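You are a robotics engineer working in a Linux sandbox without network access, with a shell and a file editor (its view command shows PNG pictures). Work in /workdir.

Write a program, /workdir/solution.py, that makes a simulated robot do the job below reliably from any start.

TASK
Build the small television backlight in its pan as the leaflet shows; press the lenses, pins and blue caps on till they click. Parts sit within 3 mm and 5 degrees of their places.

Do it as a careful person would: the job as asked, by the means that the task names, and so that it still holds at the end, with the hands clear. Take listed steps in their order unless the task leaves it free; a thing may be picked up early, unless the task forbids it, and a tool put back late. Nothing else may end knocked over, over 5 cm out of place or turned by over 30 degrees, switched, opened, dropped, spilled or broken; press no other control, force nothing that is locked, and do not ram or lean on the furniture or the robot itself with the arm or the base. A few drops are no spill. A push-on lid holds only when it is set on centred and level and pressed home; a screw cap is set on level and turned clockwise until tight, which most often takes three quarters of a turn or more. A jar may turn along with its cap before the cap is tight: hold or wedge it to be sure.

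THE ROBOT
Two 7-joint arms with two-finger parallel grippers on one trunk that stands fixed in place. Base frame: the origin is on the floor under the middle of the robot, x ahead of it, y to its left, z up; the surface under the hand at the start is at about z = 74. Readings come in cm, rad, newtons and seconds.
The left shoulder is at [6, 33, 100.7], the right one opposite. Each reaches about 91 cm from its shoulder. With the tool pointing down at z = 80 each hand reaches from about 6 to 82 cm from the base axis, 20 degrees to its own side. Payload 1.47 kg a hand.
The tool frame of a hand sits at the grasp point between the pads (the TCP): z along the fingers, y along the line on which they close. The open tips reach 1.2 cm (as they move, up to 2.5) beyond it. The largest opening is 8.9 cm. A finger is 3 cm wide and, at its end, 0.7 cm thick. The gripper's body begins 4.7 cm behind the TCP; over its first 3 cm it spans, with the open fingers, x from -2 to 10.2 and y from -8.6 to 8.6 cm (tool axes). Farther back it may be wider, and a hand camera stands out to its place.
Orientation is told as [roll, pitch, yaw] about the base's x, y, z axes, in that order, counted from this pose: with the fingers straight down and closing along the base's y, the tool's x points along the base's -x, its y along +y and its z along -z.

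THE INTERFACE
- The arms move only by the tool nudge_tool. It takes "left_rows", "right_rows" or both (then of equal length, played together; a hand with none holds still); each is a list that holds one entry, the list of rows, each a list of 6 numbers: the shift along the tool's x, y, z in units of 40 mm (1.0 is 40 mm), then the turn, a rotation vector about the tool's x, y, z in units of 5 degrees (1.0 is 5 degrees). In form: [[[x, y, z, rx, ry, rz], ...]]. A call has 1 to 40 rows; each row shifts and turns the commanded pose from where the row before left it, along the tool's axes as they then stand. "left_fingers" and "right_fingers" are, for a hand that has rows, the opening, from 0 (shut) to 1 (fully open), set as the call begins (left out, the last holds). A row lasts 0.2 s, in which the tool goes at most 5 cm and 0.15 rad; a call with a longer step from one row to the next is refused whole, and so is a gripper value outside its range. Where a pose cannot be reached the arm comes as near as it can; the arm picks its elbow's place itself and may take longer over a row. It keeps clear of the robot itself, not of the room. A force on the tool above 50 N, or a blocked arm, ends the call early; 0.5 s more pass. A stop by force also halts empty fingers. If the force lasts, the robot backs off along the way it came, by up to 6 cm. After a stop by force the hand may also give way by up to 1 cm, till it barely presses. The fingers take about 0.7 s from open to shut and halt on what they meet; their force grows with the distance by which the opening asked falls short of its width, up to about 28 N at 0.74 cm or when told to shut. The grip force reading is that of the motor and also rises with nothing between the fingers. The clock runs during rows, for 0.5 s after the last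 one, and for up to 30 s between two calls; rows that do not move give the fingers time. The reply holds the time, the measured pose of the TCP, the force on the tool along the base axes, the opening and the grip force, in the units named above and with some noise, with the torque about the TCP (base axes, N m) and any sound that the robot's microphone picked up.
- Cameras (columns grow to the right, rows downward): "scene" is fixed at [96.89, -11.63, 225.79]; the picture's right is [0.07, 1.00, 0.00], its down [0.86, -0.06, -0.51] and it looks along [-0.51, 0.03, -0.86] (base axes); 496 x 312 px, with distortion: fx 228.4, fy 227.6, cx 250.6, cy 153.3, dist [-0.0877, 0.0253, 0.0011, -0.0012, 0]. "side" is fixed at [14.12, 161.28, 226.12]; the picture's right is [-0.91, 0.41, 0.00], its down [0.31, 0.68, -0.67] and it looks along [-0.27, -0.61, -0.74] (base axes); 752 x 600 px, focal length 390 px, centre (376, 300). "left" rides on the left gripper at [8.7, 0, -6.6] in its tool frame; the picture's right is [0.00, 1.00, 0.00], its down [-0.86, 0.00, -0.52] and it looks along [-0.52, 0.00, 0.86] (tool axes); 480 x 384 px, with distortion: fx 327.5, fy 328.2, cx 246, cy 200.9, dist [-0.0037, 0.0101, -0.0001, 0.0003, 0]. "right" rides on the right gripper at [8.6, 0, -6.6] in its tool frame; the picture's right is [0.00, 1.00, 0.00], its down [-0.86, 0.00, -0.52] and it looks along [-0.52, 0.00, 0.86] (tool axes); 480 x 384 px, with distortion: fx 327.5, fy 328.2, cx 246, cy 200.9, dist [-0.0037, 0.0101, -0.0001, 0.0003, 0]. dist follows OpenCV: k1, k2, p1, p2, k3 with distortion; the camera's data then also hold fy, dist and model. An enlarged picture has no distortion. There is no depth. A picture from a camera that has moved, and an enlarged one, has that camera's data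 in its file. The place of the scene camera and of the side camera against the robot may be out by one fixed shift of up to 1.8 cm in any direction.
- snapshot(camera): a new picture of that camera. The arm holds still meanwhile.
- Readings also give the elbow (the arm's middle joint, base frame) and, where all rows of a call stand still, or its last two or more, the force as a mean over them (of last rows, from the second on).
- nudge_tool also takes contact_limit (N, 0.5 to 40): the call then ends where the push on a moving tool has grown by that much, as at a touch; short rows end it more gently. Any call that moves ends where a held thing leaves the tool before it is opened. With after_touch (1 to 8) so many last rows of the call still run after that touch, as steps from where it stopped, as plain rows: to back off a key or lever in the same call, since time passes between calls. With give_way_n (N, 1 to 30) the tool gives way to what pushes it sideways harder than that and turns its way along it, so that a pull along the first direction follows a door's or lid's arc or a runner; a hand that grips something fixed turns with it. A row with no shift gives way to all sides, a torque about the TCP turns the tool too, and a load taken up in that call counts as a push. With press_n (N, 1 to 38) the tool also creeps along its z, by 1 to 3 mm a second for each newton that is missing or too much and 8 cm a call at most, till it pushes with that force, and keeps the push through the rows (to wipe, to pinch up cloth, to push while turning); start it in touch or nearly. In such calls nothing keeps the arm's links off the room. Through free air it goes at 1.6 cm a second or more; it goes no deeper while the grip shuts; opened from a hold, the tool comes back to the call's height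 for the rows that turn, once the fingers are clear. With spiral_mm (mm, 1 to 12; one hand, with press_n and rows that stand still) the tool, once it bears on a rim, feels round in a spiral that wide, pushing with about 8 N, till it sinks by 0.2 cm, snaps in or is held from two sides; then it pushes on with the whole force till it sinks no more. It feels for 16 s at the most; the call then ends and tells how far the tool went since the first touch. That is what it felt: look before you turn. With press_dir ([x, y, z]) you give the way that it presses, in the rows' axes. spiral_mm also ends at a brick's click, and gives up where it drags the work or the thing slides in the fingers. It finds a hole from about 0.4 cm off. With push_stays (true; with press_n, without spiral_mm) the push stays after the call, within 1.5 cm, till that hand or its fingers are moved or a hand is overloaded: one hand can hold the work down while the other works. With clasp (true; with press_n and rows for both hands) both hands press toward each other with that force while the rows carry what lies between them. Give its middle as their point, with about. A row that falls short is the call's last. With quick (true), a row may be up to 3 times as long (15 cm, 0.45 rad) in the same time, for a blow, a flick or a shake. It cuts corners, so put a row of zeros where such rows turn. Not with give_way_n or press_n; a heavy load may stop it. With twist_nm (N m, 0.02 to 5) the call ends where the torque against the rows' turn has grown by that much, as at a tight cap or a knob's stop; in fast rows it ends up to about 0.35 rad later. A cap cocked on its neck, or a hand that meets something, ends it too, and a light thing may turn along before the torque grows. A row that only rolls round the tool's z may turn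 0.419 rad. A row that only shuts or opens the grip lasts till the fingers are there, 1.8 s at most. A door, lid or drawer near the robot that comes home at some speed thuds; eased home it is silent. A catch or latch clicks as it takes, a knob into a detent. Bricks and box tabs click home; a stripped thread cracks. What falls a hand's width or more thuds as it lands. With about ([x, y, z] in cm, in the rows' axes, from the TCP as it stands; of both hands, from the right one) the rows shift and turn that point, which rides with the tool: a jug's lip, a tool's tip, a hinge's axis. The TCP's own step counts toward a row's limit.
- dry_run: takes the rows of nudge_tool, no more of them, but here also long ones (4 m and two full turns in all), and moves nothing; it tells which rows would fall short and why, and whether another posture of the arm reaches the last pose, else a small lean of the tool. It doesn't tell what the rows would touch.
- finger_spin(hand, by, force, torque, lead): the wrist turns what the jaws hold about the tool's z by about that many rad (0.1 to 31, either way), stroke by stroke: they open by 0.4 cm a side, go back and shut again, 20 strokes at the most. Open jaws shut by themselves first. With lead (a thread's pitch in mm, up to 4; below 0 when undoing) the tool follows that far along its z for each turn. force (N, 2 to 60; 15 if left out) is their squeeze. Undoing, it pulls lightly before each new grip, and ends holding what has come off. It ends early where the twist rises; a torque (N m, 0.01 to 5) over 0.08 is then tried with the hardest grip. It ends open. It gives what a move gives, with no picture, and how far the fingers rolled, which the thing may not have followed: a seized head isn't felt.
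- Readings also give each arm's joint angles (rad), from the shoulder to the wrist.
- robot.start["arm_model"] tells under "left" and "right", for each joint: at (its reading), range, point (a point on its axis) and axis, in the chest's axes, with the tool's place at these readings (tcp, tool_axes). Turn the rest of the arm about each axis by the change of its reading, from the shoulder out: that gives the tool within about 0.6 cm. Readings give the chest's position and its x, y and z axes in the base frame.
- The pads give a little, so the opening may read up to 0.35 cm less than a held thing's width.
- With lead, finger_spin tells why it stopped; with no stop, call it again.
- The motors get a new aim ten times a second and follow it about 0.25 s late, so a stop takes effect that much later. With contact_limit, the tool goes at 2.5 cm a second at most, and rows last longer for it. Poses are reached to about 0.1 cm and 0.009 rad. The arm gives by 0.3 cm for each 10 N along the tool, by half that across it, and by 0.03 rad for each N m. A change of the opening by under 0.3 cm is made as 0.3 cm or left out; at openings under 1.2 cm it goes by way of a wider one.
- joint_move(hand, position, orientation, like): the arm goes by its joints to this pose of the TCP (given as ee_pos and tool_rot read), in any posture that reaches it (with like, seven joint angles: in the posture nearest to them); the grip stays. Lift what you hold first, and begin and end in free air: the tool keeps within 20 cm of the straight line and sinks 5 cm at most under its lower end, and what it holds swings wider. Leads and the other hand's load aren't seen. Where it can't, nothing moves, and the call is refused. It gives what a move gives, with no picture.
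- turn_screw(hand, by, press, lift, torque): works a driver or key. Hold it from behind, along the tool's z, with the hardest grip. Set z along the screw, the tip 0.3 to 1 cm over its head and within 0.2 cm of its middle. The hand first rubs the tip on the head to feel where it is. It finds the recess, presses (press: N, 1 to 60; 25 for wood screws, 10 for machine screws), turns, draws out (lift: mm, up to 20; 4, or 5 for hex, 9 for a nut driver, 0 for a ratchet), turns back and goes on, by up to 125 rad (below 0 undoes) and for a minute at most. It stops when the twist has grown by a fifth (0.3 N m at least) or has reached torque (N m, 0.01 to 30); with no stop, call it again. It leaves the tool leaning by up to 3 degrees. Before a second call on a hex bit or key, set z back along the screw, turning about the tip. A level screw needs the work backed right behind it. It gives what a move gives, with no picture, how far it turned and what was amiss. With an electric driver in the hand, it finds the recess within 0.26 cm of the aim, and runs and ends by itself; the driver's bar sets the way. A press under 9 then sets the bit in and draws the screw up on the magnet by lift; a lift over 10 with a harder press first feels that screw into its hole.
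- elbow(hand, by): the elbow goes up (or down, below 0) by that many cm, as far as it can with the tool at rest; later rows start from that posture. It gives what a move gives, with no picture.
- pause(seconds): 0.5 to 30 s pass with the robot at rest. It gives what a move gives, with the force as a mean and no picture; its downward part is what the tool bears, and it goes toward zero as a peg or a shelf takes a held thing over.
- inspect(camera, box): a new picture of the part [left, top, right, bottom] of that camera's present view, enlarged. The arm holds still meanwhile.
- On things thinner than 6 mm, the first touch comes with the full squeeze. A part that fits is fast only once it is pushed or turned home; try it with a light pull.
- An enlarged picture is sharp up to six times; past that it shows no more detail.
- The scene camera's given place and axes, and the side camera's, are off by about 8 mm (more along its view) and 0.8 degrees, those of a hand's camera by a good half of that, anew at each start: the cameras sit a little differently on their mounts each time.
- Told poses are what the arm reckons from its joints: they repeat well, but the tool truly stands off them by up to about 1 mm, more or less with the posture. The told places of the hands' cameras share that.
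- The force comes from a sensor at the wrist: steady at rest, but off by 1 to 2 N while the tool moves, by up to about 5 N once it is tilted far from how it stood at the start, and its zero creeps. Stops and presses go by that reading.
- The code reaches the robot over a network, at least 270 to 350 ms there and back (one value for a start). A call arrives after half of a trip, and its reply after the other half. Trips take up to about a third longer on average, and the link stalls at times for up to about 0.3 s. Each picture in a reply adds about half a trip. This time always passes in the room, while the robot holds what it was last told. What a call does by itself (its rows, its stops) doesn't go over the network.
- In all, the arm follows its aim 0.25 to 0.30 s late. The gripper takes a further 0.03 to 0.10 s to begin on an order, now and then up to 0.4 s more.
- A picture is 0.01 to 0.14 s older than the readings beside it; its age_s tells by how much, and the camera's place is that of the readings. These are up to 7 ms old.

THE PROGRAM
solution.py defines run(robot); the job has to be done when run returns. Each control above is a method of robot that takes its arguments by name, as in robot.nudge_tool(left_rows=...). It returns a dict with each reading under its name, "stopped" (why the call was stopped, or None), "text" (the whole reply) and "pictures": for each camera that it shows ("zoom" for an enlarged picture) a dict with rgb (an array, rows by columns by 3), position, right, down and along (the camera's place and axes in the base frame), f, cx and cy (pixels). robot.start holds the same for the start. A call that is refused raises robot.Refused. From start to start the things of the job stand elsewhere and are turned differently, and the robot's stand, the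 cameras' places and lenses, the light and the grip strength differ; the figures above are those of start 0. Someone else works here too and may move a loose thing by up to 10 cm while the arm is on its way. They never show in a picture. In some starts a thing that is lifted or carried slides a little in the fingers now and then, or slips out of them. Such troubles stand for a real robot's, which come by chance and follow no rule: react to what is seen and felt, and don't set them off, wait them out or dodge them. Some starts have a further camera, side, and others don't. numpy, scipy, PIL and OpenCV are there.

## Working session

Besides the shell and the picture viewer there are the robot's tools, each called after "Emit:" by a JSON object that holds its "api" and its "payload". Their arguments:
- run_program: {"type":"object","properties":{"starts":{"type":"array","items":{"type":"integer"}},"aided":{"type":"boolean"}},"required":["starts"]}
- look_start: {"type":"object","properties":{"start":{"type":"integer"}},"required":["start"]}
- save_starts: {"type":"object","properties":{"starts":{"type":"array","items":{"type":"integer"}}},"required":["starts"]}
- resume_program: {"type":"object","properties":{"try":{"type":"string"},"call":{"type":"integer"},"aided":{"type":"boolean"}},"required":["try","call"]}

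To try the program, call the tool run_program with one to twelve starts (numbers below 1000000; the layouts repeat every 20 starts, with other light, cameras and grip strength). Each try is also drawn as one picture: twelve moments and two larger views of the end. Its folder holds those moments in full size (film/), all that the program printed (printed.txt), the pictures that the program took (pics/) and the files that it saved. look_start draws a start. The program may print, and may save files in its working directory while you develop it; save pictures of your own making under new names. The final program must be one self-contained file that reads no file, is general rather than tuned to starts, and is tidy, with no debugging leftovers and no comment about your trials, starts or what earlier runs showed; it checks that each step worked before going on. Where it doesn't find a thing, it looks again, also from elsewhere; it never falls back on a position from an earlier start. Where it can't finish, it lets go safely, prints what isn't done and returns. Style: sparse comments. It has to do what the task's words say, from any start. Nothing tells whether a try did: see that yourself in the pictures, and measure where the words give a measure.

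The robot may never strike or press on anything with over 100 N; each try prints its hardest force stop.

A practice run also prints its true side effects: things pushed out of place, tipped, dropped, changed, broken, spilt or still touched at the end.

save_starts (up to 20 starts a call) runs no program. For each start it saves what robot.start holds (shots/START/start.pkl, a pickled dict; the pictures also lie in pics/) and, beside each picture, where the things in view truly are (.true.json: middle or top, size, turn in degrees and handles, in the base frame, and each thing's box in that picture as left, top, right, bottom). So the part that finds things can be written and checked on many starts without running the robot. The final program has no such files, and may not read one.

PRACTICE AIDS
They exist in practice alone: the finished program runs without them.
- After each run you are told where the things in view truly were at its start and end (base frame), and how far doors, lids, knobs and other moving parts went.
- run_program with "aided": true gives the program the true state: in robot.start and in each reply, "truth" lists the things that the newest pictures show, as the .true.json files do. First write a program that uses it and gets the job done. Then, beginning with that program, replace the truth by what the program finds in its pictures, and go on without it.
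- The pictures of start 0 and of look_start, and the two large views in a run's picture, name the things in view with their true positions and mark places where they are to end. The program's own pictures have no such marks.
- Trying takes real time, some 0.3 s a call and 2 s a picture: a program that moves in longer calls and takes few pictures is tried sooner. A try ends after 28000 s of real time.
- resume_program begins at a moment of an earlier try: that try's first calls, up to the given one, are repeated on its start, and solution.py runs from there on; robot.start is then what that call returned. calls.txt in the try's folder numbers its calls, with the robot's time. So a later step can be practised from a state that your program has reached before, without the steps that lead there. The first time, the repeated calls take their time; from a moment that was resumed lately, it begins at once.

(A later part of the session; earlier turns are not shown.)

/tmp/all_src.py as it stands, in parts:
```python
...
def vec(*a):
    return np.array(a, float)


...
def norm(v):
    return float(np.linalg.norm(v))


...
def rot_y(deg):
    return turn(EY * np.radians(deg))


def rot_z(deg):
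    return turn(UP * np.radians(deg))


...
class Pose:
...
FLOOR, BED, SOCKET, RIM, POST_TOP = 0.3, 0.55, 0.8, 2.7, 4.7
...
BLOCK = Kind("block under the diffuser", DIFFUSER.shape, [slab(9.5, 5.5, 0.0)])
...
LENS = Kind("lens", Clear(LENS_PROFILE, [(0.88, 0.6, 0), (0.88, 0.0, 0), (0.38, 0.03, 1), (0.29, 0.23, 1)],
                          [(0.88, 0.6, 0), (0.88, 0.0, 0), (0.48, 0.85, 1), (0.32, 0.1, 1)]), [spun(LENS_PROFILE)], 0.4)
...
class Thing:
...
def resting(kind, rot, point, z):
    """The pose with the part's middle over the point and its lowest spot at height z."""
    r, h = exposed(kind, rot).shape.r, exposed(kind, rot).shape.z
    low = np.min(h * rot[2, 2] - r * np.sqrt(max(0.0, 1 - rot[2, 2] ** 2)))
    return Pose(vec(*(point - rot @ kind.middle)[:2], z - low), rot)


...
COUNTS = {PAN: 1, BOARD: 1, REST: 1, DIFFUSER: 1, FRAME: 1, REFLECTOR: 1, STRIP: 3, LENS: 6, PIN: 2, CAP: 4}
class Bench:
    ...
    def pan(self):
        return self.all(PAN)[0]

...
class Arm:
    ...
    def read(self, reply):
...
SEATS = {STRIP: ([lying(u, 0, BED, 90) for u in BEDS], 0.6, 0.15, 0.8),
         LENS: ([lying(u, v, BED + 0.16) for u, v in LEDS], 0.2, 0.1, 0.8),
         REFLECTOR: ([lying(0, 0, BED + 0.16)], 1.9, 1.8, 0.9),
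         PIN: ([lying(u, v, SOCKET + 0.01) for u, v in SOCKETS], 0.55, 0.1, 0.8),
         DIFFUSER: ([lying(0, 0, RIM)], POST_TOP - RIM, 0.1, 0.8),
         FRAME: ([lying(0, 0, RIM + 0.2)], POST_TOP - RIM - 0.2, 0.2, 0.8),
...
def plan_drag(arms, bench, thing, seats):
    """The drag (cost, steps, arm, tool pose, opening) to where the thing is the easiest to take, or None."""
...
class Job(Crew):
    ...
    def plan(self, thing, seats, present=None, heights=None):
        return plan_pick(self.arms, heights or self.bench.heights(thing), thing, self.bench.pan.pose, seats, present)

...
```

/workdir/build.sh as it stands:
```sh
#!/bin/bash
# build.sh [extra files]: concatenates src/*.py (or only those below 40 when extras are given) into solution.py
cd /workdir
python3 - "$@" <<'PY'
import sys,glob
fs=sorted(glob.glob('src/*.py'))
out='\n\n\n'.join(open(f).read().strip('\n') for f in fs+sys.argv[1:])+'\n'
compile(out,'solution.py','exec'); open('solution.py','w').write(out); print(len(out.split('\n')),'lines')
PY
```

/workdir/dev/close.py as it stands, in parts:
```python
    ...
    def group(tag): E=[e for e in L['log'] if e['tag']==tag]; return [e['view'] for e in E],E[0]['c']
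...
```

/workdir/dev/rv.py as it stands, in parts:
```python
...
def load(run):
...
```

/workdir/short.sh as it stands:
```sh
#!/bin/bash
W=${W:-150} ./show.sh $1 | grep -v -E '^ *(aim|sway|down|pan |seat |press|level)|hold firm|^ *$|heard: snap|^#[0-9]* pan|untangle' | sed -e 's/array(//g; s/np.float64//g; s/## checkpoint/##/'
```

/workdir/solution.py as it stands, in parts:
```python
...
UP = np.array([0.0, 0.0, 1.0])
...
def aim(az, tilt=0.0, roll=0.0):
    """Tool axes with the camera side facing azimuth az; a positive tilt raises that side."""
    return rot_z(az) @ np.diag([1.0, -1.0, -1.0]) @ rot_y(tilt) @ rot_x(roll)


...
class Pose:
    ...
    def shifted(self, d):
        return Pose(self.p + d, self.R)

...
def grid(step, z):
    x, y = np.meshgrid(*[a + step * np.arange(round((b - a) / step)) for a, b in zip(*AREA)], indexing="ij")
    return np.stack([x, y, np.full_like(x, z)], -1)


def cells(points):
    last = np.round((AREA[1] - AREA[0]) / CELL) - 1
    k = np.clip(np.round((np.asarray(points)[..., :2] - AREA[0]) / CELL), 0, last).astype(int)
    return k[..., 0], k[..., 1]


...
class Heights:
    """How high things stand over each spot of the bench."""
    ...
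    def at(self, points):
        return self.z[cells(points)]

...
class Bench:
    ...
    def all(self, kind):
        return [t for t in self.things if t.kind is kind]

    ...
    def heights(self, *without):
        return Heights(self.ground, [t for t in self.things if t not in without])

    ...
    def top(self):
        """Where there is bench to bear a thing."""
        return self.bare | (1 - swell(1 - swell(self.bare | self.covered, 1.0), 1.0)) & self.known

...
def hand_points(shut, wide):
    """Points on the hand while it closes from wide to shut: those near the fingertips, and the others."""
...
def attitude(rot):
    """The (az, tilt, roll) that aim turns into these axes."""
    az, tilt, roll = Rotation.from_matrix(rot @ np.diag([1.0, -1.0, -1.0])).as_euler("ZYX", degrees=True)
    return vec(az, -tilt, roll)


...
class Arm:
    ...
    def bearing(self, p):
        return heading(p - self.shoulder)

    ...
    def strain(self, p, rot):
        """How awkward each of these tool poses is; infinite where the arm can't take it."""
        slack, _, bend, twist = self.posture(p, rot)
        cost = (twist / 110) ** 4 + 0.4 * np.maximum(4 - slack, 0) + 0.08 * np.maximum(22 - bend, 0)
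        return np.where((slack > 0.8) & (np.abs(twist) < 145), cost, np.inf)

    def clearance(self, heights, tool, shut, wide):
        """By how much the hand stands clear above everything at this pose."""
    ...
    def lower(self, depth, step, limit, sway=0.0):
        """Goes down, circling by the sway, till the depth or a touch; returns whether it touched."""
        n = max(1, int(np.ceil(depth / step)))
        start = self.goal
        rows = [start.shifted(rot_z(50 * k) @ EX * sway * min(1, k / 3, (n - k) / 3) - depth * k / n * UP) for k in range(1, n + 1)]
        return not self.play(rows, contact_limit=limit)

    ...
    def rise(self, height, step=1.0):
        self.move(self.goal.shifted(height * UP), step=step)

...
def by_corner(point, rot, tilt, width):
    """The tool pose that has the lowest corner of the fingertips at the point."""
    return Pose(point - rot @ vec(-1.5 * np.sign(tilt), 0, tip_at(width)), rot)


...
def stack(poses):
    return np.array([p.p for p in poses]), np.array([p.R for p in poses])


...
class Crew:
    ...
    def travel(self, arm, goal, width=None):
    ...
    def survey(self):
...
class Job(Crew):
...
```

```bash
cd /workdir && grep -l " soft " runs/*/printed.txt; cat $(grep -l " soft " runs/*/printed.txt) | grep -E "OK|FAIL" | awk '{k=$3" pre"$2; n[k]++; if($NF=="OK")ok[k]++; t[$1]++; if($NF=="OK")tk[$1]++} END{for(k in n)print k,ok[k]"/"n[k]; for(k in t) print k, tk[k]"/"t[k]}' | sort; cat $(grep -l " soft " runs/*/printed.txt) | grep -E "FAIL" | head -30;  cat $(grep -l " soft " runs/*/printed.txt) | grep -E "soft" | head -8; python3 -c "
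import pickle
s=pickle.load(open('shots/0/start.pkl','rb'))
print(s['arm_model']['right']['range'])"
```

```text
runs/020_start25/printed.txt
runs/020_start32/printed.txt
runs/020_start35/printed.txt
runs/020_start37/printed.txt
15 13/18
25 12/19
35 13/18
45 13/18
direct pre0.0 10/12
direct pre0.3 7/12
soft pre0.0 8/12
soft pre0.3 8/13
two pre0.0 8/12
two pre0.3 10/12
25 0.3 soft h -0.02 roll -0.23 [-0.4  0.4  5. ] w 1.80 g 15.4 -> 1.36 FAIL
45 0.0 direct h 0.01 roll 0.17 [ 0.3 -0.7  0.7] w 0.00 g 21.5 -> 0.00 FAIL
25 0.3 direct h -0.01 roll 0.00 [-0.3 -0.7  5.9] w 1.77 g 28.0 -> 0.00 FAIL
35 0.0 two h -0.04 roll -0.23 [ 0.  -1.   1.4] w 1.80 g 27.8 -> 0.00 FAIL
45 0.0 two h -0.02 roll 0.40 [-0.2 -0.5  0.2] w 1.80 g 27.8 -> 0.00 FAIL
25 0.3 direct h 0.28 roll -0.17 [-0.3 -0.3  0.1] w 0.52 g 26.3 -> 0.24 FAIL
15 0.3 direct h 0.28 roll 0.11 [0.1 0.1 2.9] w 0.64 g 27.2 -> 0.24 FAIL
35 0.3 two h 0.19 roll 0.23 [-0.1 -0.1  2.9] w 0.68 g 27.3 -> 0.24 FAIL
25 0.0 two h 0.18 roll 0.00 [-0.2 -0.3  0.6] w 0.64 g 27.3 -> 0.20 FAIL
35 0.3 soft h 0.04 roll 0.00 [ 0.6 -0.9  2.7] w 1.44 g 2.2 -> 1.40 FAIL
15 0.0 two h 0.02 roll 0.34 [-0.2 -0.2  0.8] w 0.28 g 24.1 -> 0.16 FAIL
25 0.3 soft h 0.18 roll -0.29 [-0.2 -0.1  3.2] w 1.32 g 0.2 -> 1.32 FAIL
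15 0.3 soft h 0.17 roll -0.11 [ 1.  -0.2  2.6] w 1.32 g 0.4 -> 1.32 FAIL
45 0.0 soft h 0.18 roll 0.29 [-0.1 -0.4  0.6] w 1.32 g 0.0 -> 1.32 FAIL
15 0.3 two h 0.17 roll -0.11 [ 0.6 -0.4  2.4] w 0.68 g 27.5 -> 0.24 FAIL
15 0.0 soft h 0.14 roll 0.29 [-0.1  0.1  0.8] w 1.28 g 0.0 -> 1.28 FAIL
45 0.3 direct h 0.19 roll -0.17 [ 0.8 -0.5  2.8] w 0.68 g 27.5 -> 0.24 FAIL
35 0.3 direct h 0.19 roll -0.11 [ 0.8 -0.9  3.3] w 0.68 g 27.9 -> 0.24 FAIL
25 0.0 soft h 0.18 roll 0.11 [ 0.4 -0.2  0.9] w 1.40 g 0.1 -> 1.40 FAIL
45 0.3 soft h 0.19 roll -0.11 [ 0.4 -0.6  3.4] w 1.40 g 0.0 -> 1.40 FAIL
25 0.0 direct h 0.19 roll -0.11 [ 0.2 -0.2  0.7] w 0.64 g 27.4 -> 0.20 FAIL
35 0.0 soft h 0.19 roll -0.11 [ 0.1 -0.4  0.6] w 1.28 g 0.1 -> 1.28 FAIL
25 0.0 soft h -0.05 roll -0.29 [ 0.  -0.1  0.6] w 1.76 g 9.6 -> 1.76 OK
25 0.3 soft h -0.04 roll 0.00 [-0.6  0.8  5.6] w 1.79 g 10.2 -> 1.79 OK
15 0.0 soft h -0.03 roll 0.11 [0.  0.1 0.6] w 1.76 g 10.2 -> 1.76 OK
45 0.0 soft h -0.04 roll -0.00 [0.5 0.1 0.6] w 1.79 g 11.0 -> 1.79 OK
45 0.3 soft h -0.02 roll 0.00 [-0.1  0.8  5.9] w 1.79 g 11.8 -> 1.79 OK
35 0.0 soft h -0.05 roll 0.06 [-0.2  0.   0.1] w 1.79 g 11.3 -> 1.79 OK
15 0.3 soft h -0.05 roll -0.29 [-0.3 -0.4  4.7] w 1.76 g 10.5 -> 1.76 OK
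35 0.3 soft h -0.02 roll -0.11 [-0.2  0.6  5.5] w 1.79 g 10.2 -> 1.79 OK
[[-3.05433, 3.05433], [-2.02458, 2.05949], [-3.05433, 3.05433], [-0.05236, 3.15905], [-3.05433, 3.05433], [-1.65806, 3.10669], [-3.05433, 3.05433]]
```

```bash
cd /workdir && cat > dev/p_lim.py <<'E'
np.set_printoptions(precision=2, suppress=True, linewidth=200)
def run(robot):
    job=Job(robot); job.survey(); b=job.bench; H=b.heights()
    low=Heights(b.ground,b.things); 
    for f in ('z','close','wide'): a=getattr(low,f); a[a<b.table+.05]=b.table-20
    spots=grid(3.0,b.table).reshape(-1,3); spots=spots[b.top[cells(spots)]>0]
    arm=job.arms[1]
    for tilt in (0,-20,-26,-32,-37,72,77,82,86):
        c=[by_corner(p,aim(az,tilt),tilt or 1,0.) for p in spots for az in range(-150,180,30)]
        cost=arm.strain(*stack(c))
        for k in np.argsort(cost)[:3000]:
            T=c[k]; near,far=hand_points(0.,0.); pts=T(np.vstack([near,far])); pts=pts[pts[:,2]<b.table+3]
            if np.isfinite(cost[k]) and arm.clearance(low,T,0.,0.)>1.5 and b.top[cells(pts)].all(): break
        else: print(tilt,'no spot'); continue
        try: job.travel(arm,T.shifted(4*UP),0.)
        except Setback as e: print(tilt,e,arm.reply['text'][-300:]); continue
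        t=arm.lower(2.0,.3,4.) or arm.lower(2.6,.1,2.5)
        print(tilt,'az %.0f bearing %.0f'%(attitude(T.R)[0],arm.bearing(T.p)),T.p,'cost %.1f'%cost[k],t,'h %.2f'%(arm.at.p[2]-T.p[2]),'model %.2f'%arm.clearance(H,T,0.,0.),arm.force,arm.reply['right_ft_torque'],arm.joints)
        arm.rise(5)
    print(" "*2600)
E
./build.sh dev/p_lim.py; sed -i 's/^\(\s*\)self.checkpoint()  # DEV/\1pass/' solution.py
```

```text
2189 lines
```

Emit:
{"api": "run_program", "payload": {"starts": [1,5], "aided": true}}

```text
start 1: the program ran to its end; ended at 121 s after 43 calls; force stops 0; side effects: none; picture: runs/026_start1/film.png
truly, at the start (base frame, cm): small backlight pan middle [69.3, -16.1, 76.3], turned 90.0 degrees; short light strip middle [72.3, 14.9, 75.2], turned -35.0 degrees; short light strip middle [61.0, 9.1, 75.5], turned 152.0 degrees; short light strip middle [49.5, -19.4, 75.8], turned -33.0 degrees; small white reflector middle [69.0, 13.1, 74.9], turned 179.0 degrees; small diffuser middle [73.1, -48.8, 76.1], turned -84.0 degrees; black panel frame middle [54.7, -47.7, 74.4], turned -94.0 degrees; round lens middle [48.6, 19.5, 75.8], turned -90.0 degrees; round lens middle [48.6, 15.5, 75.8], turned -90.0 degrees; round lens middle [48.6, 11.5, 75.8], turned -90.0 degrees; round lens middle [53.6, 19.5, 75.8], turned -90.0 degrees; round lens middle [53.6, 15.5, 75.8], turned -90.0 degrees; round lens middle [53.6, 11.5, 75.8], turned -90.0 degrees; support pin middle [59.9, -1.0, 74.5], turned -132.0 degrees; support pin middle [59.3, 21.5, 74.5], turned 159.0 degrees; blue push cap middle [44.1, -6.6, 74.6], turned 28.0 degrees
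truly, at the end (base frame, cm): small backlight pan middle [69.3, -16.1, 76.3], turned 90.0 degrees; short light strip middle [72.3, 14.9, 75.2], turned -35.0 degrees; short light strip middle [61.0, 9.1, 75.5], turned 152.0 degrees; short light strip middle [49.5, -19.4, 75.8], turned -33.0 degrees; small white reflector middle [69.0, 13.1, 74.9], turned 179.0 degrees; small diffuser middle [73.1, -48.8, 76.1], turned -84.0 degrees; black panel frame middle [54.7, -47.7, 74.4], turned -94.0 degrees; support pin middle [59.9, -1.0, 74.5], turned -132.0 degrees; blue push cap middle [44.1, -6.6, 74.6], turned 28.0 degrees; blue push cap middle [43.4, 22.6, 74.6], turned 40.0 degrees; blue push cap middle [59.7, -17.1, 74.6], turned 7.0 degrees; blue push cap middle [42.6, 10.2, 74.6], turned 169.0 degrees; white tray middle [59.6, 52.5, 75.2], turned -90.0 degrees; strip rest middle [50.1, -20.4, 74.8], turned -81.0 degrees; black loudspeaker middle [60.6, -67.5, 74.9], turned -92.0 degrees; orange lens pack middle [69.6, -67.5, 75.0], turned -95.0 degrees
truly, parts that move: white spares box inner wall turns from 90 (shut) to 0 (open) degrees: 0 at the start, 0 to 0 on the way, 0 at the end; white spares box left front ear turns from 90 (shut) to 0 (open) degrees: -0 at the start, -0 to -0 on the way, -0 at the end; white spares box front wall turns from 90 (shut) to 0 (open) degrees: -0 at the start, -0 to -0 on the way, -0 at the end; white spares box right front ear turns from 90 (shut) to 0 (open) degrees: -0 at the start, -0 to -0 on the way, -0 at the end

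start 5: the program ran to its end; ended at 121 s after 43 calls; force stops 0; side effects: none; picture: runs/026_start5/film.png
truly, at the start (base frame, cm): small backlight pan middle [71.8, -12.1, 76.3], turned -98.0 degrees; short light strip middle [57.1, -34.1, 74.2], turned -9.0 degrees; short light strip middle [47.5, -32.5, 74.2], turned 179.0 degrees; short light strip middle [70.4, 13.5, 75.4], turned -79.0 degrees; small white reflector middle [73.5, 17.4, 74.9], turned -85.0 degrees; small diffuser middle [74.5, -42.9, 76.1], turned -86.0 degrees; black panel frame middle [55.8, -38.2, 74.4], turned -92.0 degrees; round lens middle [53.6, 24.5, 75.8], turned -90.0 degrees; round lens middle [53.6, 20.5, 75.8], turned -90.0 degrees; round lens middle [53.6, 16.5, 75.8], turned -90.0 degrees; round lens middle [58.6, 24.5, 75.8], turned -90.0 degrees; round lens middle [58.6, 20.5, 75.8], turned -90.0 degrees; round lens middle [58.6, 16.5, 75.8], turned -90.0 degrees; support pin middle [50.0, 2.7, 74.5], turned 83.0 degrees; support pin middle [48.0, 25.0, 74.5], turned -129.0 degrees; blue push cap middle [63.8, 18.0, 74.6], turned 173.0 degrees
truly, at the end (base frame, cm): small backlight pan middle [71.8, -12.1, 76.3], turned -98.0 degrees; short light strip middle [57.1, -34.1, 74.2], turned -9.0 degrees; short light strip middle [47.5, -32.5, 74.2], turned 179.0 degrees; short light strip middle [70.4, 13.5, 75.4], turned -79.0 degrees; small white reflector middle [73.5, 17.4, 74.9], turned -85.0 degrees; small diffuser middle [74.5, -42.9, 76.1], turned -86.0 degrees; black panel frame middle [55.8, -38.2, 74.4], turned -92.0 degrees; round lens middle [58.6, 16.5, 75.8], turned -90.0 degrees; blue push cap middle [63.8, 18.0, 74.6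], turned 173.0 degrees; blue push cap middle [77.0, 4.6, 74.6], turned 26.0 degrees; silver tuner middle [56.6, -63.1, 74.8], turned -90.0 degrees; plate rest middle [74.5, -42.9, 75.0], turned -86.0 degrees; white tray middle [64.6, 57.5, 75.2], turned -90.0 degrees; black loudspeaker middle [65.6, -62.5, 74.9], turned -92.0 degrees; orange lens pack middle [74.6, -62.5, 75.0], turned -95.0 degrees; strip rest middle [54.3, -11.0, 74.8], turned -90.0 degrees
truly, parts that move: white spares box inner wall turns from 90 (shut) to 0 (open) degrees: 0 at the start, 0 to 0 on the way, 0 at the end; white spares box wall top turns from 90 (shut) to 0 (open) degrees: -0 at the start, -0 to -0 on the way, -0 at the end; white spares box right front ear turns from 90 (shut) to 0 (open) degrees: -0 at the start, -0 to -0 on the way, -0 at the end
```

```bash
cd /workdir && cat runs/026_start1/printed.txt runs/026_start5/printed.txt | cut -c1-220
```

```text
0 az 30 bearing 30 [52.3  -6.25 76.47] cost 0.0 True h -0.04 model 0.00 [ 0.1 -0.2  0.1] [0.04, 0.02, 0.01] [ 0.12  0.56  0.43  1.96 -0.36  0.69  0.25]
-20 az 30 bearing 31 [ 44.51 -10.28  76.83] cost 0.0 True h -0.04 model 0.00 [-0.4 -0.8  0.6] [0.09, -0.02, 0.01] [ 0.11  0.53  0.46  1.97 -0.26  1.06  0.19]
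-26 az -30 bearing -18 [ 44.77 -45.87  76.87] cost 0.0 True h -0.01 model 0.00 [-0.2 -0.4 -0.1] [0.05, -0.01, 0.0] [-0.42  0.46  0.07  2.02  0.05  1.11  0.14]
-32 az -90 bearing -12 [ 54.   -43.03  76.89] cost 0.0 True h -0.04 model 0.00 [-0.4 -0.5  0.6] [0.01, -0.03, -0.04] [-0.43  0.54  0.03  1.94  0.61  0.99  0.74]
-37 az -90 bearing -12 [ 54.   -43.29  76.87] cost 0.0 True h -0.03 model 0.00 [-0.5 -0.1  0.4] [-0.02, -0.03, -0.06] [-0.46  0.58  0.03  1.9   0.64  1.07  0.7 ]
72 no spot
77 no spot
82 no spot
86 no spot
                                                                                                                                                                                                                            
0 az 30 bearing 30 [46.3  -9.25 76.47] cost 0.0 True h -0.07 model 0.00 [0.1 0.  0.2] [0.01, 0.0, 0.0] [ 0.    0.41  0.52  2.24 -0.37  0.57  0.27]
-20 az 0 bearing -1 [ 53.43 -34.    76.83] cost 0.0 True h -0.10 model 0.00 [-0.7  0.   0.1] [0.0, -0.06, 0.0] [-0.29  0.58  0.3   1.85 -0.19  1.09  0.11]
-26 az 0 bearing -1 [ 53.73 -34.    76.87] cost 0.0 True h -0.08 model 0.00 [-0.7  0.2  0.3] [-0.03, -0.07, 0.01] [-0.25  0.67  0.29  1.69 -0.18  1.27  0.11]
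-32 az 0 bearing -22 [ 54.03 -52.    76.89] cost 0.0 True h -0.09 model 0.00 [-0.4  0.   0.5] [-0.01, -0.03, 0.0] [-0.41  0.85  0.15  1.36 -0.26  1.48 -0.19]
-37 az -90 bearing -12 [ 54.   -43.29  76.87] cost 0.0 True h -0.07 model 0.00 [-0.5  0.1  0.4] [-0.01, -0.05, -0.03] [-0.5   0.59  0.07  1.89  0.62  1.06  0.72]
72 no spot
77 no spot
82 no spot
86 no spot
                                                                                                                                                                                                                            
```

```bash
cd /workdir && cat > dev/slides.py <<'E'
import glob,re,sys
import numpy as np
for d in sorted(glob.glob('runs/02[1-9]_*'))+sorted(glob.glob('runs/03[0-9]_*')):
    try: L=open(d+'/printed.txt').read().splitlines()
    except: continue
    out=[];n=0
    for i,l in enumerate(L):
        m=re.match(r'\s+pick (\w+) (\w+) (\w+)',l)
        if m: cur=m.group(1); n=0
        if 'hold firm' in l:
            n+=1
            v=[float(x) for x in re.findall(r'-?\d+\.?\d*',l)]
            firm,loose=v[0],v[5]
            if loose>firm+.09 and np.linalg.norm(v[6:9])>.15: out.append('%s#%d %.2f/%.2f %s %s'%(cur[:3],n,firm,loose,v[6:9],np.round(v[9:12]).astype(int).tolist()))
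        if 'slipped' in l and 'DEV DROP' not in ' '.join(L[i-3:i]): out.append(cur[:3]+'!!')
    if out: print(d[5:],'; '.join(out).replace('0.','.').replace(', ',' ')[:420])
E
python3 dev/slides.py
```

```text
021_start60 ref#1 .22/.84 [-.07 .1 .22] [2 0 0]
021_start61 cap#1 .44/.72 [-.27 -.04 -.32] [0 8 0]; fra#2 .69/.82 [-.0 .35 -.12] [1 4 0]; fra#7 .61/.76 [-.02 -.27 -.5] [0 0 0]; fra#2 .64/.79 [-.0 .36 -.08] [1 4 0]; fra#7 .55/.72 [-.03 .2 -.31] [1 4 0]; cap#1 .60/.71 [-.22 -.15 -.49] [0 9 0]; cap#1 .69/.78 [-.18 .07 -.52] [0 8 0]
021_start63 str!!; str!!
021_start65 str!!; str!!; ref#1 .61/.92 [.0 -.1 .12] [1 0 0]; ref#2 .19/.87 [-.02 .01 -.58] [-4 0 0]; dif#2 .43/.81 [.03 -.01 -.57] [0 2 0]
021_start66 ref#1 .25/.86 [-.01 -.02 .23] [-2 0 0]; dif#2 .72/.83 [.14 -.14 .07] [0 0 -1]; fra#2 .72/.85 [.01 -.27 -.1] [-1 3 0]; fra#3 .62/.84 [-.02 .32 -.23] [0 -1 0]; cap#1 .70/.80 [-.0 .04 -.5] [-1 8 0]
021_start67 len!!; len!!; len!!
022_start68 str#1 .75/.92 [-.15 -.09 .14] [3 1 0]; pin#1 .31/.80 [.32 -.28 .1] [0 4 -2]; pin#1 .59/.72 [-.04 -.08 .24] [0 0 -2]; pin#1 .71/.81 [-.03 .1 -.25] [-2 0 -1]; dif#1 .59/.94 [.54 .05 -.7] [-1 -3 -2]; dif#2 .77/.96 [.1 .0 -.17] [0 -1 0]
022_start69 str#2 .56/.71 [-.03 -.03 -.23] [-5 -8 -4]; str!!
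022_start70 str#1 .66/.92 [-.14 -.08 -.25] [-2 0 4]; str#1 .80/.90 [.06 -.16 .14] [-3 2 -5]; str#2 .69/.81 [-.01 -.01 -.16] [1 -1 0]; str#1 .77/.91 [-.03 -.02 -.17] [0 0 1]; len#9 .62/.86 [.07 .02 .36] [0 0 0]
022_start71 str!!; str#1 .61/.82 [.0 .19 .29] [-6 5 -7]; pin#1 .35/.71 [-.19 -.38 .19] [1 9 -3]
022_start72 str#1 .48/.93 [-.06 -.38 -.13] [1 0 1]; ref#1 .14/.32 [-.22 .38 -.19] [1 2 -3]; ref#2 .34/.44 [-.32 .21 -.14] [2 -3 0]
022_start73 str!!; str#1 .81/.91 [-.04 .11 .13] [0 1 1]; str#2 .59/.82 [-.02 .0 -.18] [0 -4 -1]
022_start74 len!!; len!!; ref#1 .26/.94 [-.06 .13 .15] [1 0 0]; dif#2 .38/.78 [.04 .0 -.53] [0 2 0]; cap#1 .86/.98 [.01 -.02 .15] [0 -1 0]; cap#1 .73/.84 [-.21 .34 -.12] [-1 -15 0]
022_start75 len#2 .85/.95 [.07 .0 .16] [0 0 0]; pin#1 .36/.80 [-.27 -.18 .01] [0 13 1]
022_start76 pin!!
022_start77 len#1 .84/.97 [-.02 -.01 .16] [0 0 0]; ref#1 .22/.92 [.12 .03 .19] [2 0 0]; pin#1 .34/.73 [-.09 -.25 .36] [0 4 -1]; pin#1 .59/.72 [.09 -.01 .21] [0 0 -1]; cap#3 .48/.77 [.17 -.1 .28] [0 9 0]; cap#1 .71/.83 [.06 .05 .17] [0 0 0]
022_start78 str#1 .41/.82 [-.34 .29 -.02] [-7 -2 -4]; len!!; ref#2 .29/.41 [.04 .3 -.55] [2 0 1]
022_start79 str!!; ref#2 .24/.85 [.03 .09 -.49] [3 2 0]; pin#3 .38/.63 [.26 .2 .41] [-2 31 0]; cap#2 .49/.72 [.17 -.01 .36] [0 9 0]
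024_start26 str#1 .72/.82 [.07 -.05 .16] [0 0 0]
024_start32 len!!; len!!; len!!
024_start37 len!!; len!!
025_start80 str#1 .80/.90 [-.12 .13 .07] [7 1 -1]
025_start83 str#1 .66/.78 [.1 .03 -.13] [0 -2 -4]; str!!
025_start84 len#1 .47/.56 [-.01 .0 .25] [0 0 0]
025_start89 str!!; str!!
025_start96 str#1 .56/.74 [-.08 -.04 .15] [-1 -4 0]; str#1 .73/.91 [-.01 .17 .17] [0 0 1]; str!!
```

```bash
cd /workdir && python3 dev/rv.py 025_start96 3 1 33 36 37 38 48 49 && cp out/m.png out/m1.png && python3 dev/rv.py 025_start83 3 1 34 35 36 82 84 85 && python3 -c "
import cv2,numpy as np
cv2.imwrite('out/m.png',np.vstack([cv2.imread('out/m1.png'),cv2.imread('out/m.png')]))"
```

```text
(no output)
```

View /workdir/out/m.png

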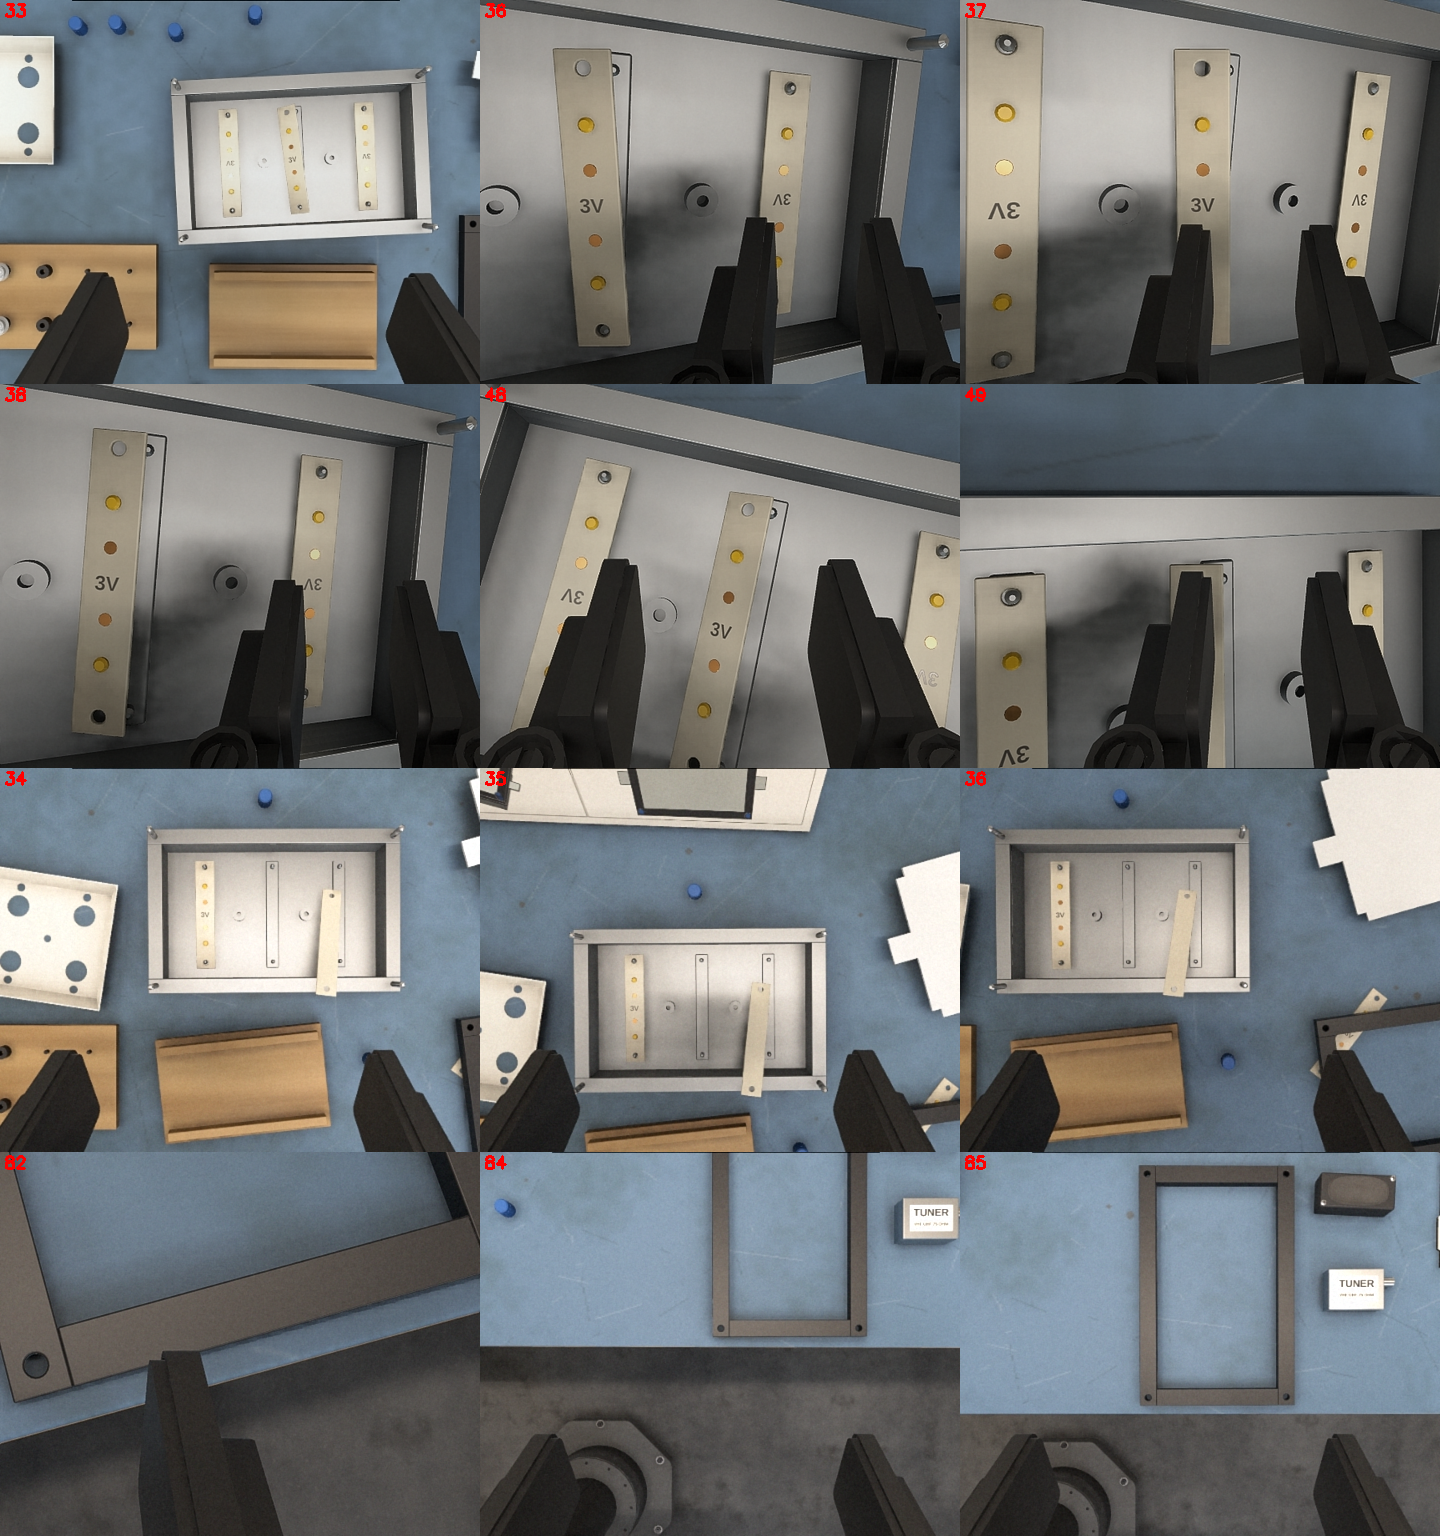

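```bash
cd /workdir && cat dev/t_plan.py | head -40; cat dev/t_lens.py | head -40; cat dev/shapefit.py | head -14; cat dev/ed.py; ls runs/025_start88 | tr '\n' ' '; ./short.sh 025_start88 | tail -42
```

```text
from shapefit import *
import time,sys
g=globals()
class R: pass
def mkjob(s):
    r=R(); r.start=pickle.load(open(f'/workdir/shots/{s%20}/start.pkl','rb')); J=Job(r)
    if s<40: th,gr,bare,tr=pickle.load(open(f'/tmp/bench{s}.pkl','rb'))
    else:
        import gzip,glob
        f=min(glob.glob(f'/workdir/runs/*_start{s}/state_*.pkl'),key=lambda f:int(f.split('_')[-1][:-4])); st=pickle.load(gzip.open(f))
        th=[(t[0],*t[1]) for t in st['things']]; tb,bare,tr,gr=st['maps']; gr=np.where(gr>tb+.2,gr.astype(np.float32),74.04).astype(np.float32)
    K={k.name:k for k in list(COUNTS)+[BLOCK]}
    B=J.bench=Bench(74.04); B.things=[Thing(K[n],Pose(p,R_)) for n,p,R_ in th]; B.ground,B.bare,B.covered=gr,bare,tr
    for t in B.things:
        k,P=t.kind,t.pose; lean=angle(P.axis,UP)
        if k in (STRIP,FRAME,REFLECTOR) and lean<4 and P.p[2]<74.4: t.pose=lying(*P.p[:2],74.04,P.yaw)
        if k in (CAP,PIN):
            l=0 if k is CAP and (lean<20 or lean>160) else 90 if k is CAP else 106
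            t.pose=resting(k,rot_z(heading(P.axis))@rot_y(l),t.middle,74.04)
    return J
def desc(t,P):
    c,arm,gr=P; at=attitude((t.pose@gr.pose).R)
    return f'{arm.side[0]} {c:.1f} {gr.use} az{at[0]:.0f} t{at[1]:.0f} r{at[2]:.0f}'
if __name__=='__main__':
  for s in map(int,sys.argv[1:]):
    J=mkjob(s); B=J.bench; t0=time.time(); print('==',s,end='')
    for kind in STEPS:
        seats=list(SEATS[kind][0]); out=''
        if kind is DIFFUSER:
            for cap in B.loose(CAP):
                later = Heights(B.ground, [t for t in B.things if t is not cap and t.kind not in (DIFFUSER, FRAME)] + J.covers())
                beyond = np.abs(B.pan.pose.inv()(cap.middle)[:2]) - (11.3, 7.3)
                if beyond.max() < 2.5 or not J.plan(cap, [], heights=later):
                    P=J.plan(cap,[]); out+=f' [early cap @{cap.pose.p[:2].round()} {desc(cap,P) if P else "NONE"}]'; B.things.remove(cap)
        for t in sorted(B.loose(kind),key=lambda t:-t.pose.p[2]):
            P=J.plan(t,seats); seat=seats[0]; where=f'@{t.pose.p[0]:.0f},{t.pose.p[1]:.0f} lean{angle(t.pose.axis,UP):.0f}'
            if P:
                c,arm,gr=P
                S=plan_seat(arm,B.heights(t),B.pan.pose,kind,gr.pose.inv(),gr.width,seats) if gr.use=='fit' else None
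                if S: seat=S[1]
from lensdata import *
import time
G=remeasure.__globals__
KINDS={k.name:k for k in list(COUNTS)+[BLOCK]}
def heights_of(s):
    b=Bench(74.0); return Heights(b.level,[Thing(KINDS[n],Pose(*p)) for n,p in s['others']])
if __name__=='__main__':
  kind=sys.argv[2] if len(sys.argv)>2 else 'lens'
  S=samples(sys.argv[1],kind); S=[s for s in S if not(s['t'][1]==0 and 75.7<s['t'][0][2]<75.9 and kind=='lens')]+[s for s in S if s['t'][1]==0 and 75.7<s['t'][0][2]<75.9 and kind=='lens'][::6]
  G['print']=lambda *a,**k:None
  for s in S:
    th=Thing(KINDS[kind],s['p0']); th.views=[s['V'][k] for k in s['ks']]; t0=time.time()
    f=remeasure(th,heights_of(s))
    if f is None: print(s['run'][-2:],s['ks'],s['t'],'NONE'); continue
    e=f(th.kind.middle)-s['t'][0]; a=round(angle(f.axis,UP)); tr=[Trace(v,v.pose.inv()@f,exposed(th.kind,f.R).shape,.12) for v in th.views]
    print(s['run'][-2:],s['ks'],s['t'][0][2],s['t'][1],'->',a,e.round(2),'sup %.2f ov %.2f'%(support(tr)[0],overlap(th.views,th.kind,f)),'BAD'*(abs(a-s['t'][1])>12 or norm(e)>.4),'%.0fs'%(time.time()-t0))
import sys; sys.path.insert(0,'/workdir/dev')
from data import *; from draw import *
globals().update(src())
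np.set_printoptions(precision=3,suppress=True,linewidth=190)
def shapefit(groups, make, p0, sp, reaches=(0.3,0.15,0.08,0.08), verbose=True):
    """groups: list of dict(views, pose, pspread, fspread); make(p)->rows (same count for all p). Joint Gauss-Newton."""
    p=np.array(p0,float); sp=np.array(sp,float); n=len(p)
    for g in groups: g.setdefault('x',np.zeros(12))
    for reach in reaches:
        H=np.diag(1/np.maximum(sp,1e-6)**2); b=-H@(p-p0); back=[]
        rows=make(p); dP=[(make(p+1e-4*np.eye(n)[j])[:,:3]-rows[:,:3])/1e-4 for j in range(n)]
        for g in groups:
            sg=np.maximum(np.r_[g['ps'],g['fs']],1e-6)
            rel=lambda v,x:(v.told@g.get('fix',Pose()).stepped(x[6:])).inv()@g['pose'].stepped(x[:6])
def sub(f,a,b):
    import glob
    f=glob.glob('/workdir/src/%s*.py'%f)[0] if f[0].isdigit() else '/workdir/'+f
    s=open(f).read(); assert s.count(a)==1,(f,s.count(a),a); open(f,'w').write(s.replace(a,b))
def cut(f,a,b,new):
    """replaces from a up to (not including) b; b None = end of file"""
    import glob
    f=glob.glob('/workdir/src/%s*.py'%f)[0] if f[0].isdigit() else '/workdir/'+f
    s=open(f).read(); assert s.count(a)==1,(f,s.count(a),a); i=s.index(a); j=len(s) if b is None else s.index(b,i+1); open(f,'w').write(s[:i]+new+s[j:])
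calls.txt cams.pkl film film.png measured.pkl pics printed.txt solution.py state_104.pkl state_125.pkl state_146.pkl state_169.pkl state_195.pkl state_217.pkl state_23.pkl state_240.pkl state_264.pkl state_286.pkl state_290.pkl state_311.pkl state_315.pkl state_334.pkl state_338.pkl state_356.pkl state_360.pkl state_371.pkl state_45.pkl state_70.pkl state_82.pkl  short -.06 False width 1.73 [-.2 -.5 .2]
 DEV DROP at [ 72.79 -13.59 78.32]
lens: it slipped out of the fingers
#72 #73 #74 search lens [([ 71. , -15.4, 75.3]), (.72))]
## 286 t 512 done 7
#75 #76 round .72 88 .64 [ 70.94 -15.19 75.37] [ 70.93 -15.19 75.21]
lens: there is no room for the fingers
## 290 t 534 done 7
#77 #78 round .89 1 .89 [58.57 14.55 75.74] [58.57 14.55 75.73]
 pick lens right fit 3.2 [58.7 14.7 78.4] [48. 25. .]
 short -.03 False width 1.75 [ .2 -.6 .2]
 DEV DROP at [ 72.78 -16.88 78.53]
lens: it slipped out of the fingers
#80 #81 #82 search lens [([ 79.7, -18.4, 74.3]), .59)]
## 311 t 571 done 7
#83 #84 round .69 4 .67 [ 79.55 -18.5 74.94] [ 79.55 -18.49 74.76]
 TRUE ([79.5, -18.5, 74.8], 180, 156.0)
lens: there is no room for the fingers
## 315 t 592 done 7
 drag lens right [ 71.47 -15.38 79.09] [-19.66 20. . ] [ 73.01 -13.97 75.37] 0
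#85 #86 round .35 65 .25 [ 72.12 -13.82 75.24] [ 72.12 -14.03 75.18]
 TRUE ([71.1, -13.9, 74.8], 180, 155.0)
lens: it isn't where it was seen
#87 #88 #89 search lens [([ 71. , -13.8, 74.3]), .63)]
## 334 t 633 done 7
#90 #91 round .59 180 .58 [ 71.09 -13.8 74.89] [ 71.09 -13.8 74.85]
lens: there is no room for the fingers
## 338 t 653 done 7
 drag lens right [ 71.66 -14.57 77.96] [-53.57 12. . ] [ 73.37 -14.55 74.85] 0
#92 #93 round .4 95 .39 [ 72.5 -15.03 75.25] [ 72.52 -15.04 75.15]
 TRUE ([71.9, -14.6, 75.3], 90, -131.0)
lens: it isn't where it was seen
#94 #95 #96 search lens [([ 72.3, -14.8, 75.2]), (.66))]
## 356 t 705 done 7
#97 #98 round .8 90 .79 [ 71.97 -14.49 75.18] [ 71.97 -14.49 75.18]
lens: there is no room for the fingers
## 360 t 726 done 7
 drag lens right [ 72.3 -14.95 78.89] [-54.33 20. . ] [ 69.62 -14.03 75.18] 0
#99 #100 round .57 180 .57 [ 70.8 -14.05 74.83] [ 70.8 -14.06 74.81]
lens: there is no room for the fingers
dev abort
 END {'lens': 2, 'reflector': 1, 'pin': 2, 'diffuser': 1, 'frame': 1, 'cap': 4}
```

```bash
cd /workdir && python3 dev/rv.py 025_start88 3 1 72 75 83 90 97 99 && cat > dev/st.py <<'E'
from shapefit import *
import gzip,glob,time
class R: pass
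def job_at(run,n=None):
    d=glob.glob(f'/workdir/runs/{run}*')[0]
    f=d+f'/state_{n}.pkl' if n else max(glob.glob(d+'/state_*.pkl'),key=lambda f:int(f.split('_')[-1][:-4]))
    s=pickle.load(gzip.open(f)); r=R(); r.start=s['start']; J=Job(r); b=J.bench
    K={k.name:k for k in list(COUNTS)+[BLOCK]}
    b.table,b.bare,b.covered,g=s['maps']; b.level[:]=b.table; b.ground=np.where(g>b.table+.2,g,b.table).astype(np.float32)
    for name,pose,seat,tries,missed in s['things']:
        t=Thing(K[name],Pose(*pose)); t.seat=seat and Pose(*seat); b.things.append(t)
    return J
def desc(t,P):
    if not P: return 'NONE'
    c,arm,gr=P; at=attitude((t.pose@gr.pose).R)
    return f'{arm.side[0]} {c:.1f} {gr.use} az{at[0]:.0f} t{at[1]:.0f} r{at[2]:.0f} w{gr.wide:.1f}'
E
```

```text
(no output)
```

View /workdir/out/m.png

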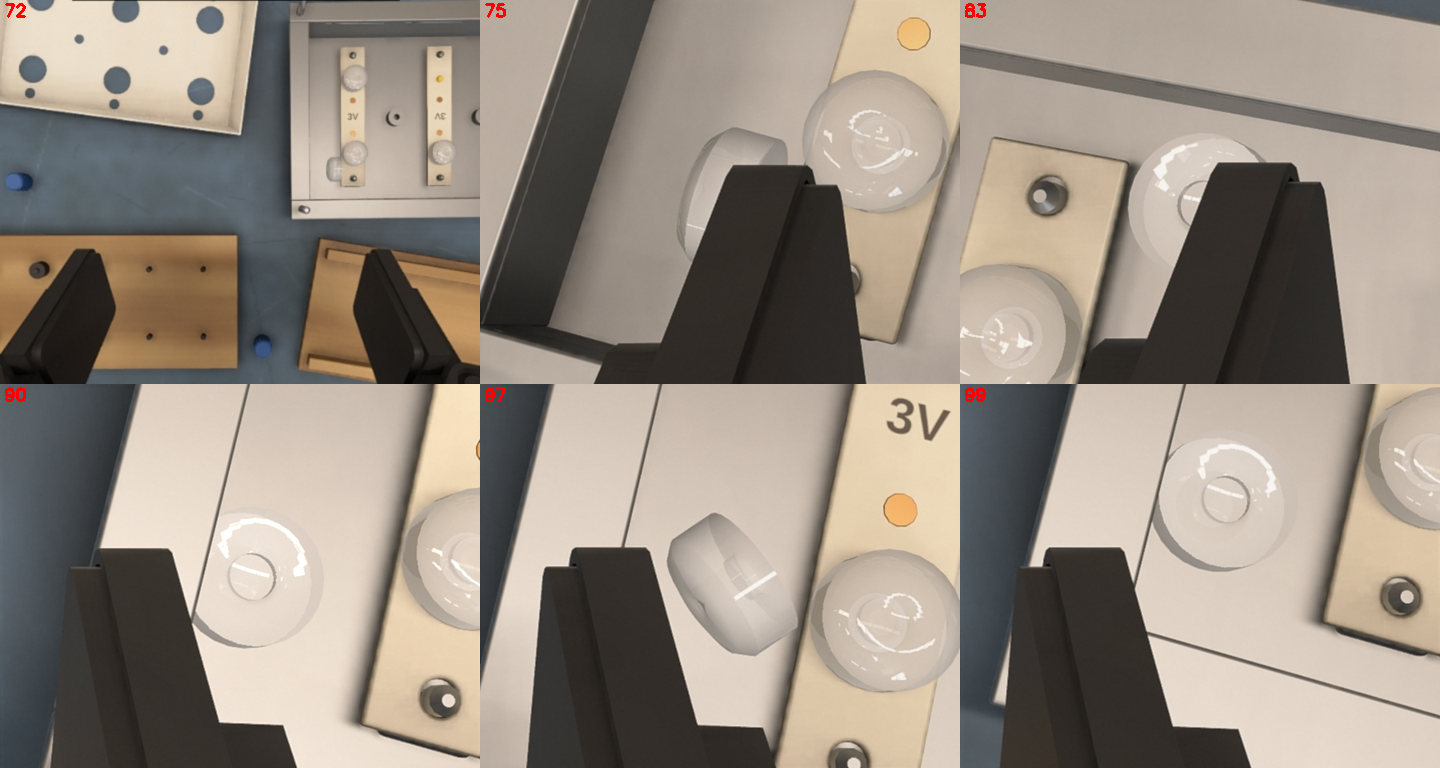

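```bash
cd /workdir && cat > dev/t_pan.py <<'E'
from st import *
lean=int(sys.argv[1]); step=float(sys.argv[2]); drag=len(sys.argv)>3
J=job_at('025_start88',286); B=J.bench; pan=B.pan.pose
B.things=[t for t in B.things if t.kind is not LENS]
for s in SEATS[LENS][0]:
    t=Thing(LENS,pan@s); t.seat=s; B.things.append(t)
H=B.heights(); rng=np.random.default_rng(0); t0=time.time(); n=ok=0
for v in np.arange(-5.1,5.11,10.2/round(10.2/step)):
    row=''
    for u in np.arange(-9.1,0.1,step):
        rot=rot_z(rng.uniform(0,360))@rot_y(lean); P=resting(LENS,rot,pan((u,v,0)),B.table+FLOOR); pts=P(LENS.solid[::5]*vec(.95,.95,1))
        if (H.at(pts)>np.maximum(pts[:,2],B.table+FLOOR)+.06).any(): row+=' .'; continue
        t=Thing(LENS,P); p=J.plan(t,[],heights=H); n+=1
        if not p and drag:
            B.things.append(t); d=plan_drag(J.arms,B,t,[]); B.things.remove(t); row+=' d' if d and d[0]<40 else ' ?' if d else ' X'; ok+=bool(d and d[0]<40); continue
        ok+=bool(p); row+=' %d'%min(9,p[0]/2) if p else ' X'
    print(row,flush=True)
print(lean,ok,n,time.time()-t0, pan.p, pan.yaw)
E
cd dev; (python3 t_pan.py 180 0.6 > /tmp/a.txt &  python3 t_pan.py 90 0.6 > /tmp/b.txt; wait); paste /tmp/a.txt /tmp/b.txt
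```

```text
 X X . . . . . . X X X X X . . .	 . . . . . . . X X X X X X . . .
 X X . . . . . . X 6 6 6 X . . .	 X X X . . . . X X X 6 X X . . .
 X X . . . . . . 5 4 3 4 6 . . .	 X X . . . . . . 6 X X X 8 . . .
 X X . . . . . . 3 3 2 3 3 . . .	 . X X . . . . . 8 3 3 X 4 . . .
 X X . . . . . . 2 2 2 2 2 . . .	 X X 9 . . . . . 6 4 1 4 3 . . .
 . 3 . . . . . . 2 1 2 2 2 . . .	 X X . . . . . . 5 3 1 6 4 . . .
 X 5 . . . . . . 2 2 1 2 2 . . .	 X X . . . . . . 1 4 1 6 3 . . .
 X 4 . . . . . . . . . . 2 . . .	 X X 4 . . . . . 1 . . 3 2 . . .
 X 3 . . . . . . . . . . . . . .	 X 2 . . . . . . 1 . . . 4 . . .
 X 3 . . . . . . . . . . . . . .	 X X X . . . . . . . . . 1 . . .
 X 4 . . . . . . . . . . 2 . . .	 X X . . . . . . 5 . . . 2 . . .
 X 4 . . . . . . 2 2 1 2 2 . . .	 X X . . . . . 4 1 0 1 0 5 . . .
 X 3 . . . . . . 2 2 1 2 2 . . .	 X X . . . . . 4 1 1 1 3 X . . .
 X X . . . . . . 2 2 2 2 2 . . .	 X X . . . . . . 3 5 1 0 5 . . .
 X 5 . . . . . . 2 2 2 2 2 . . .	 X X . . . . . . 6 1 1 4 1 . . .
 X X . . . . . . 5 2 2 4 6 . . .	 X X X . . . . . X X 3 X 7 . . .
 X X . . . . . . 6 4 2 4 6 . . .	 X X . . . . . X X X 3 X X . . .
 X . . . . . . . X X 2 X X . . .	 . . . . . . . . X X X X . . . .
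180 70 106 17.539313316345215 [ 74.808 -22.926  74.   ] 90.59708808843571	90 57 119 9.294297218322754 [ 74.808 -22.926  74.   ] 90.59708808843571
```

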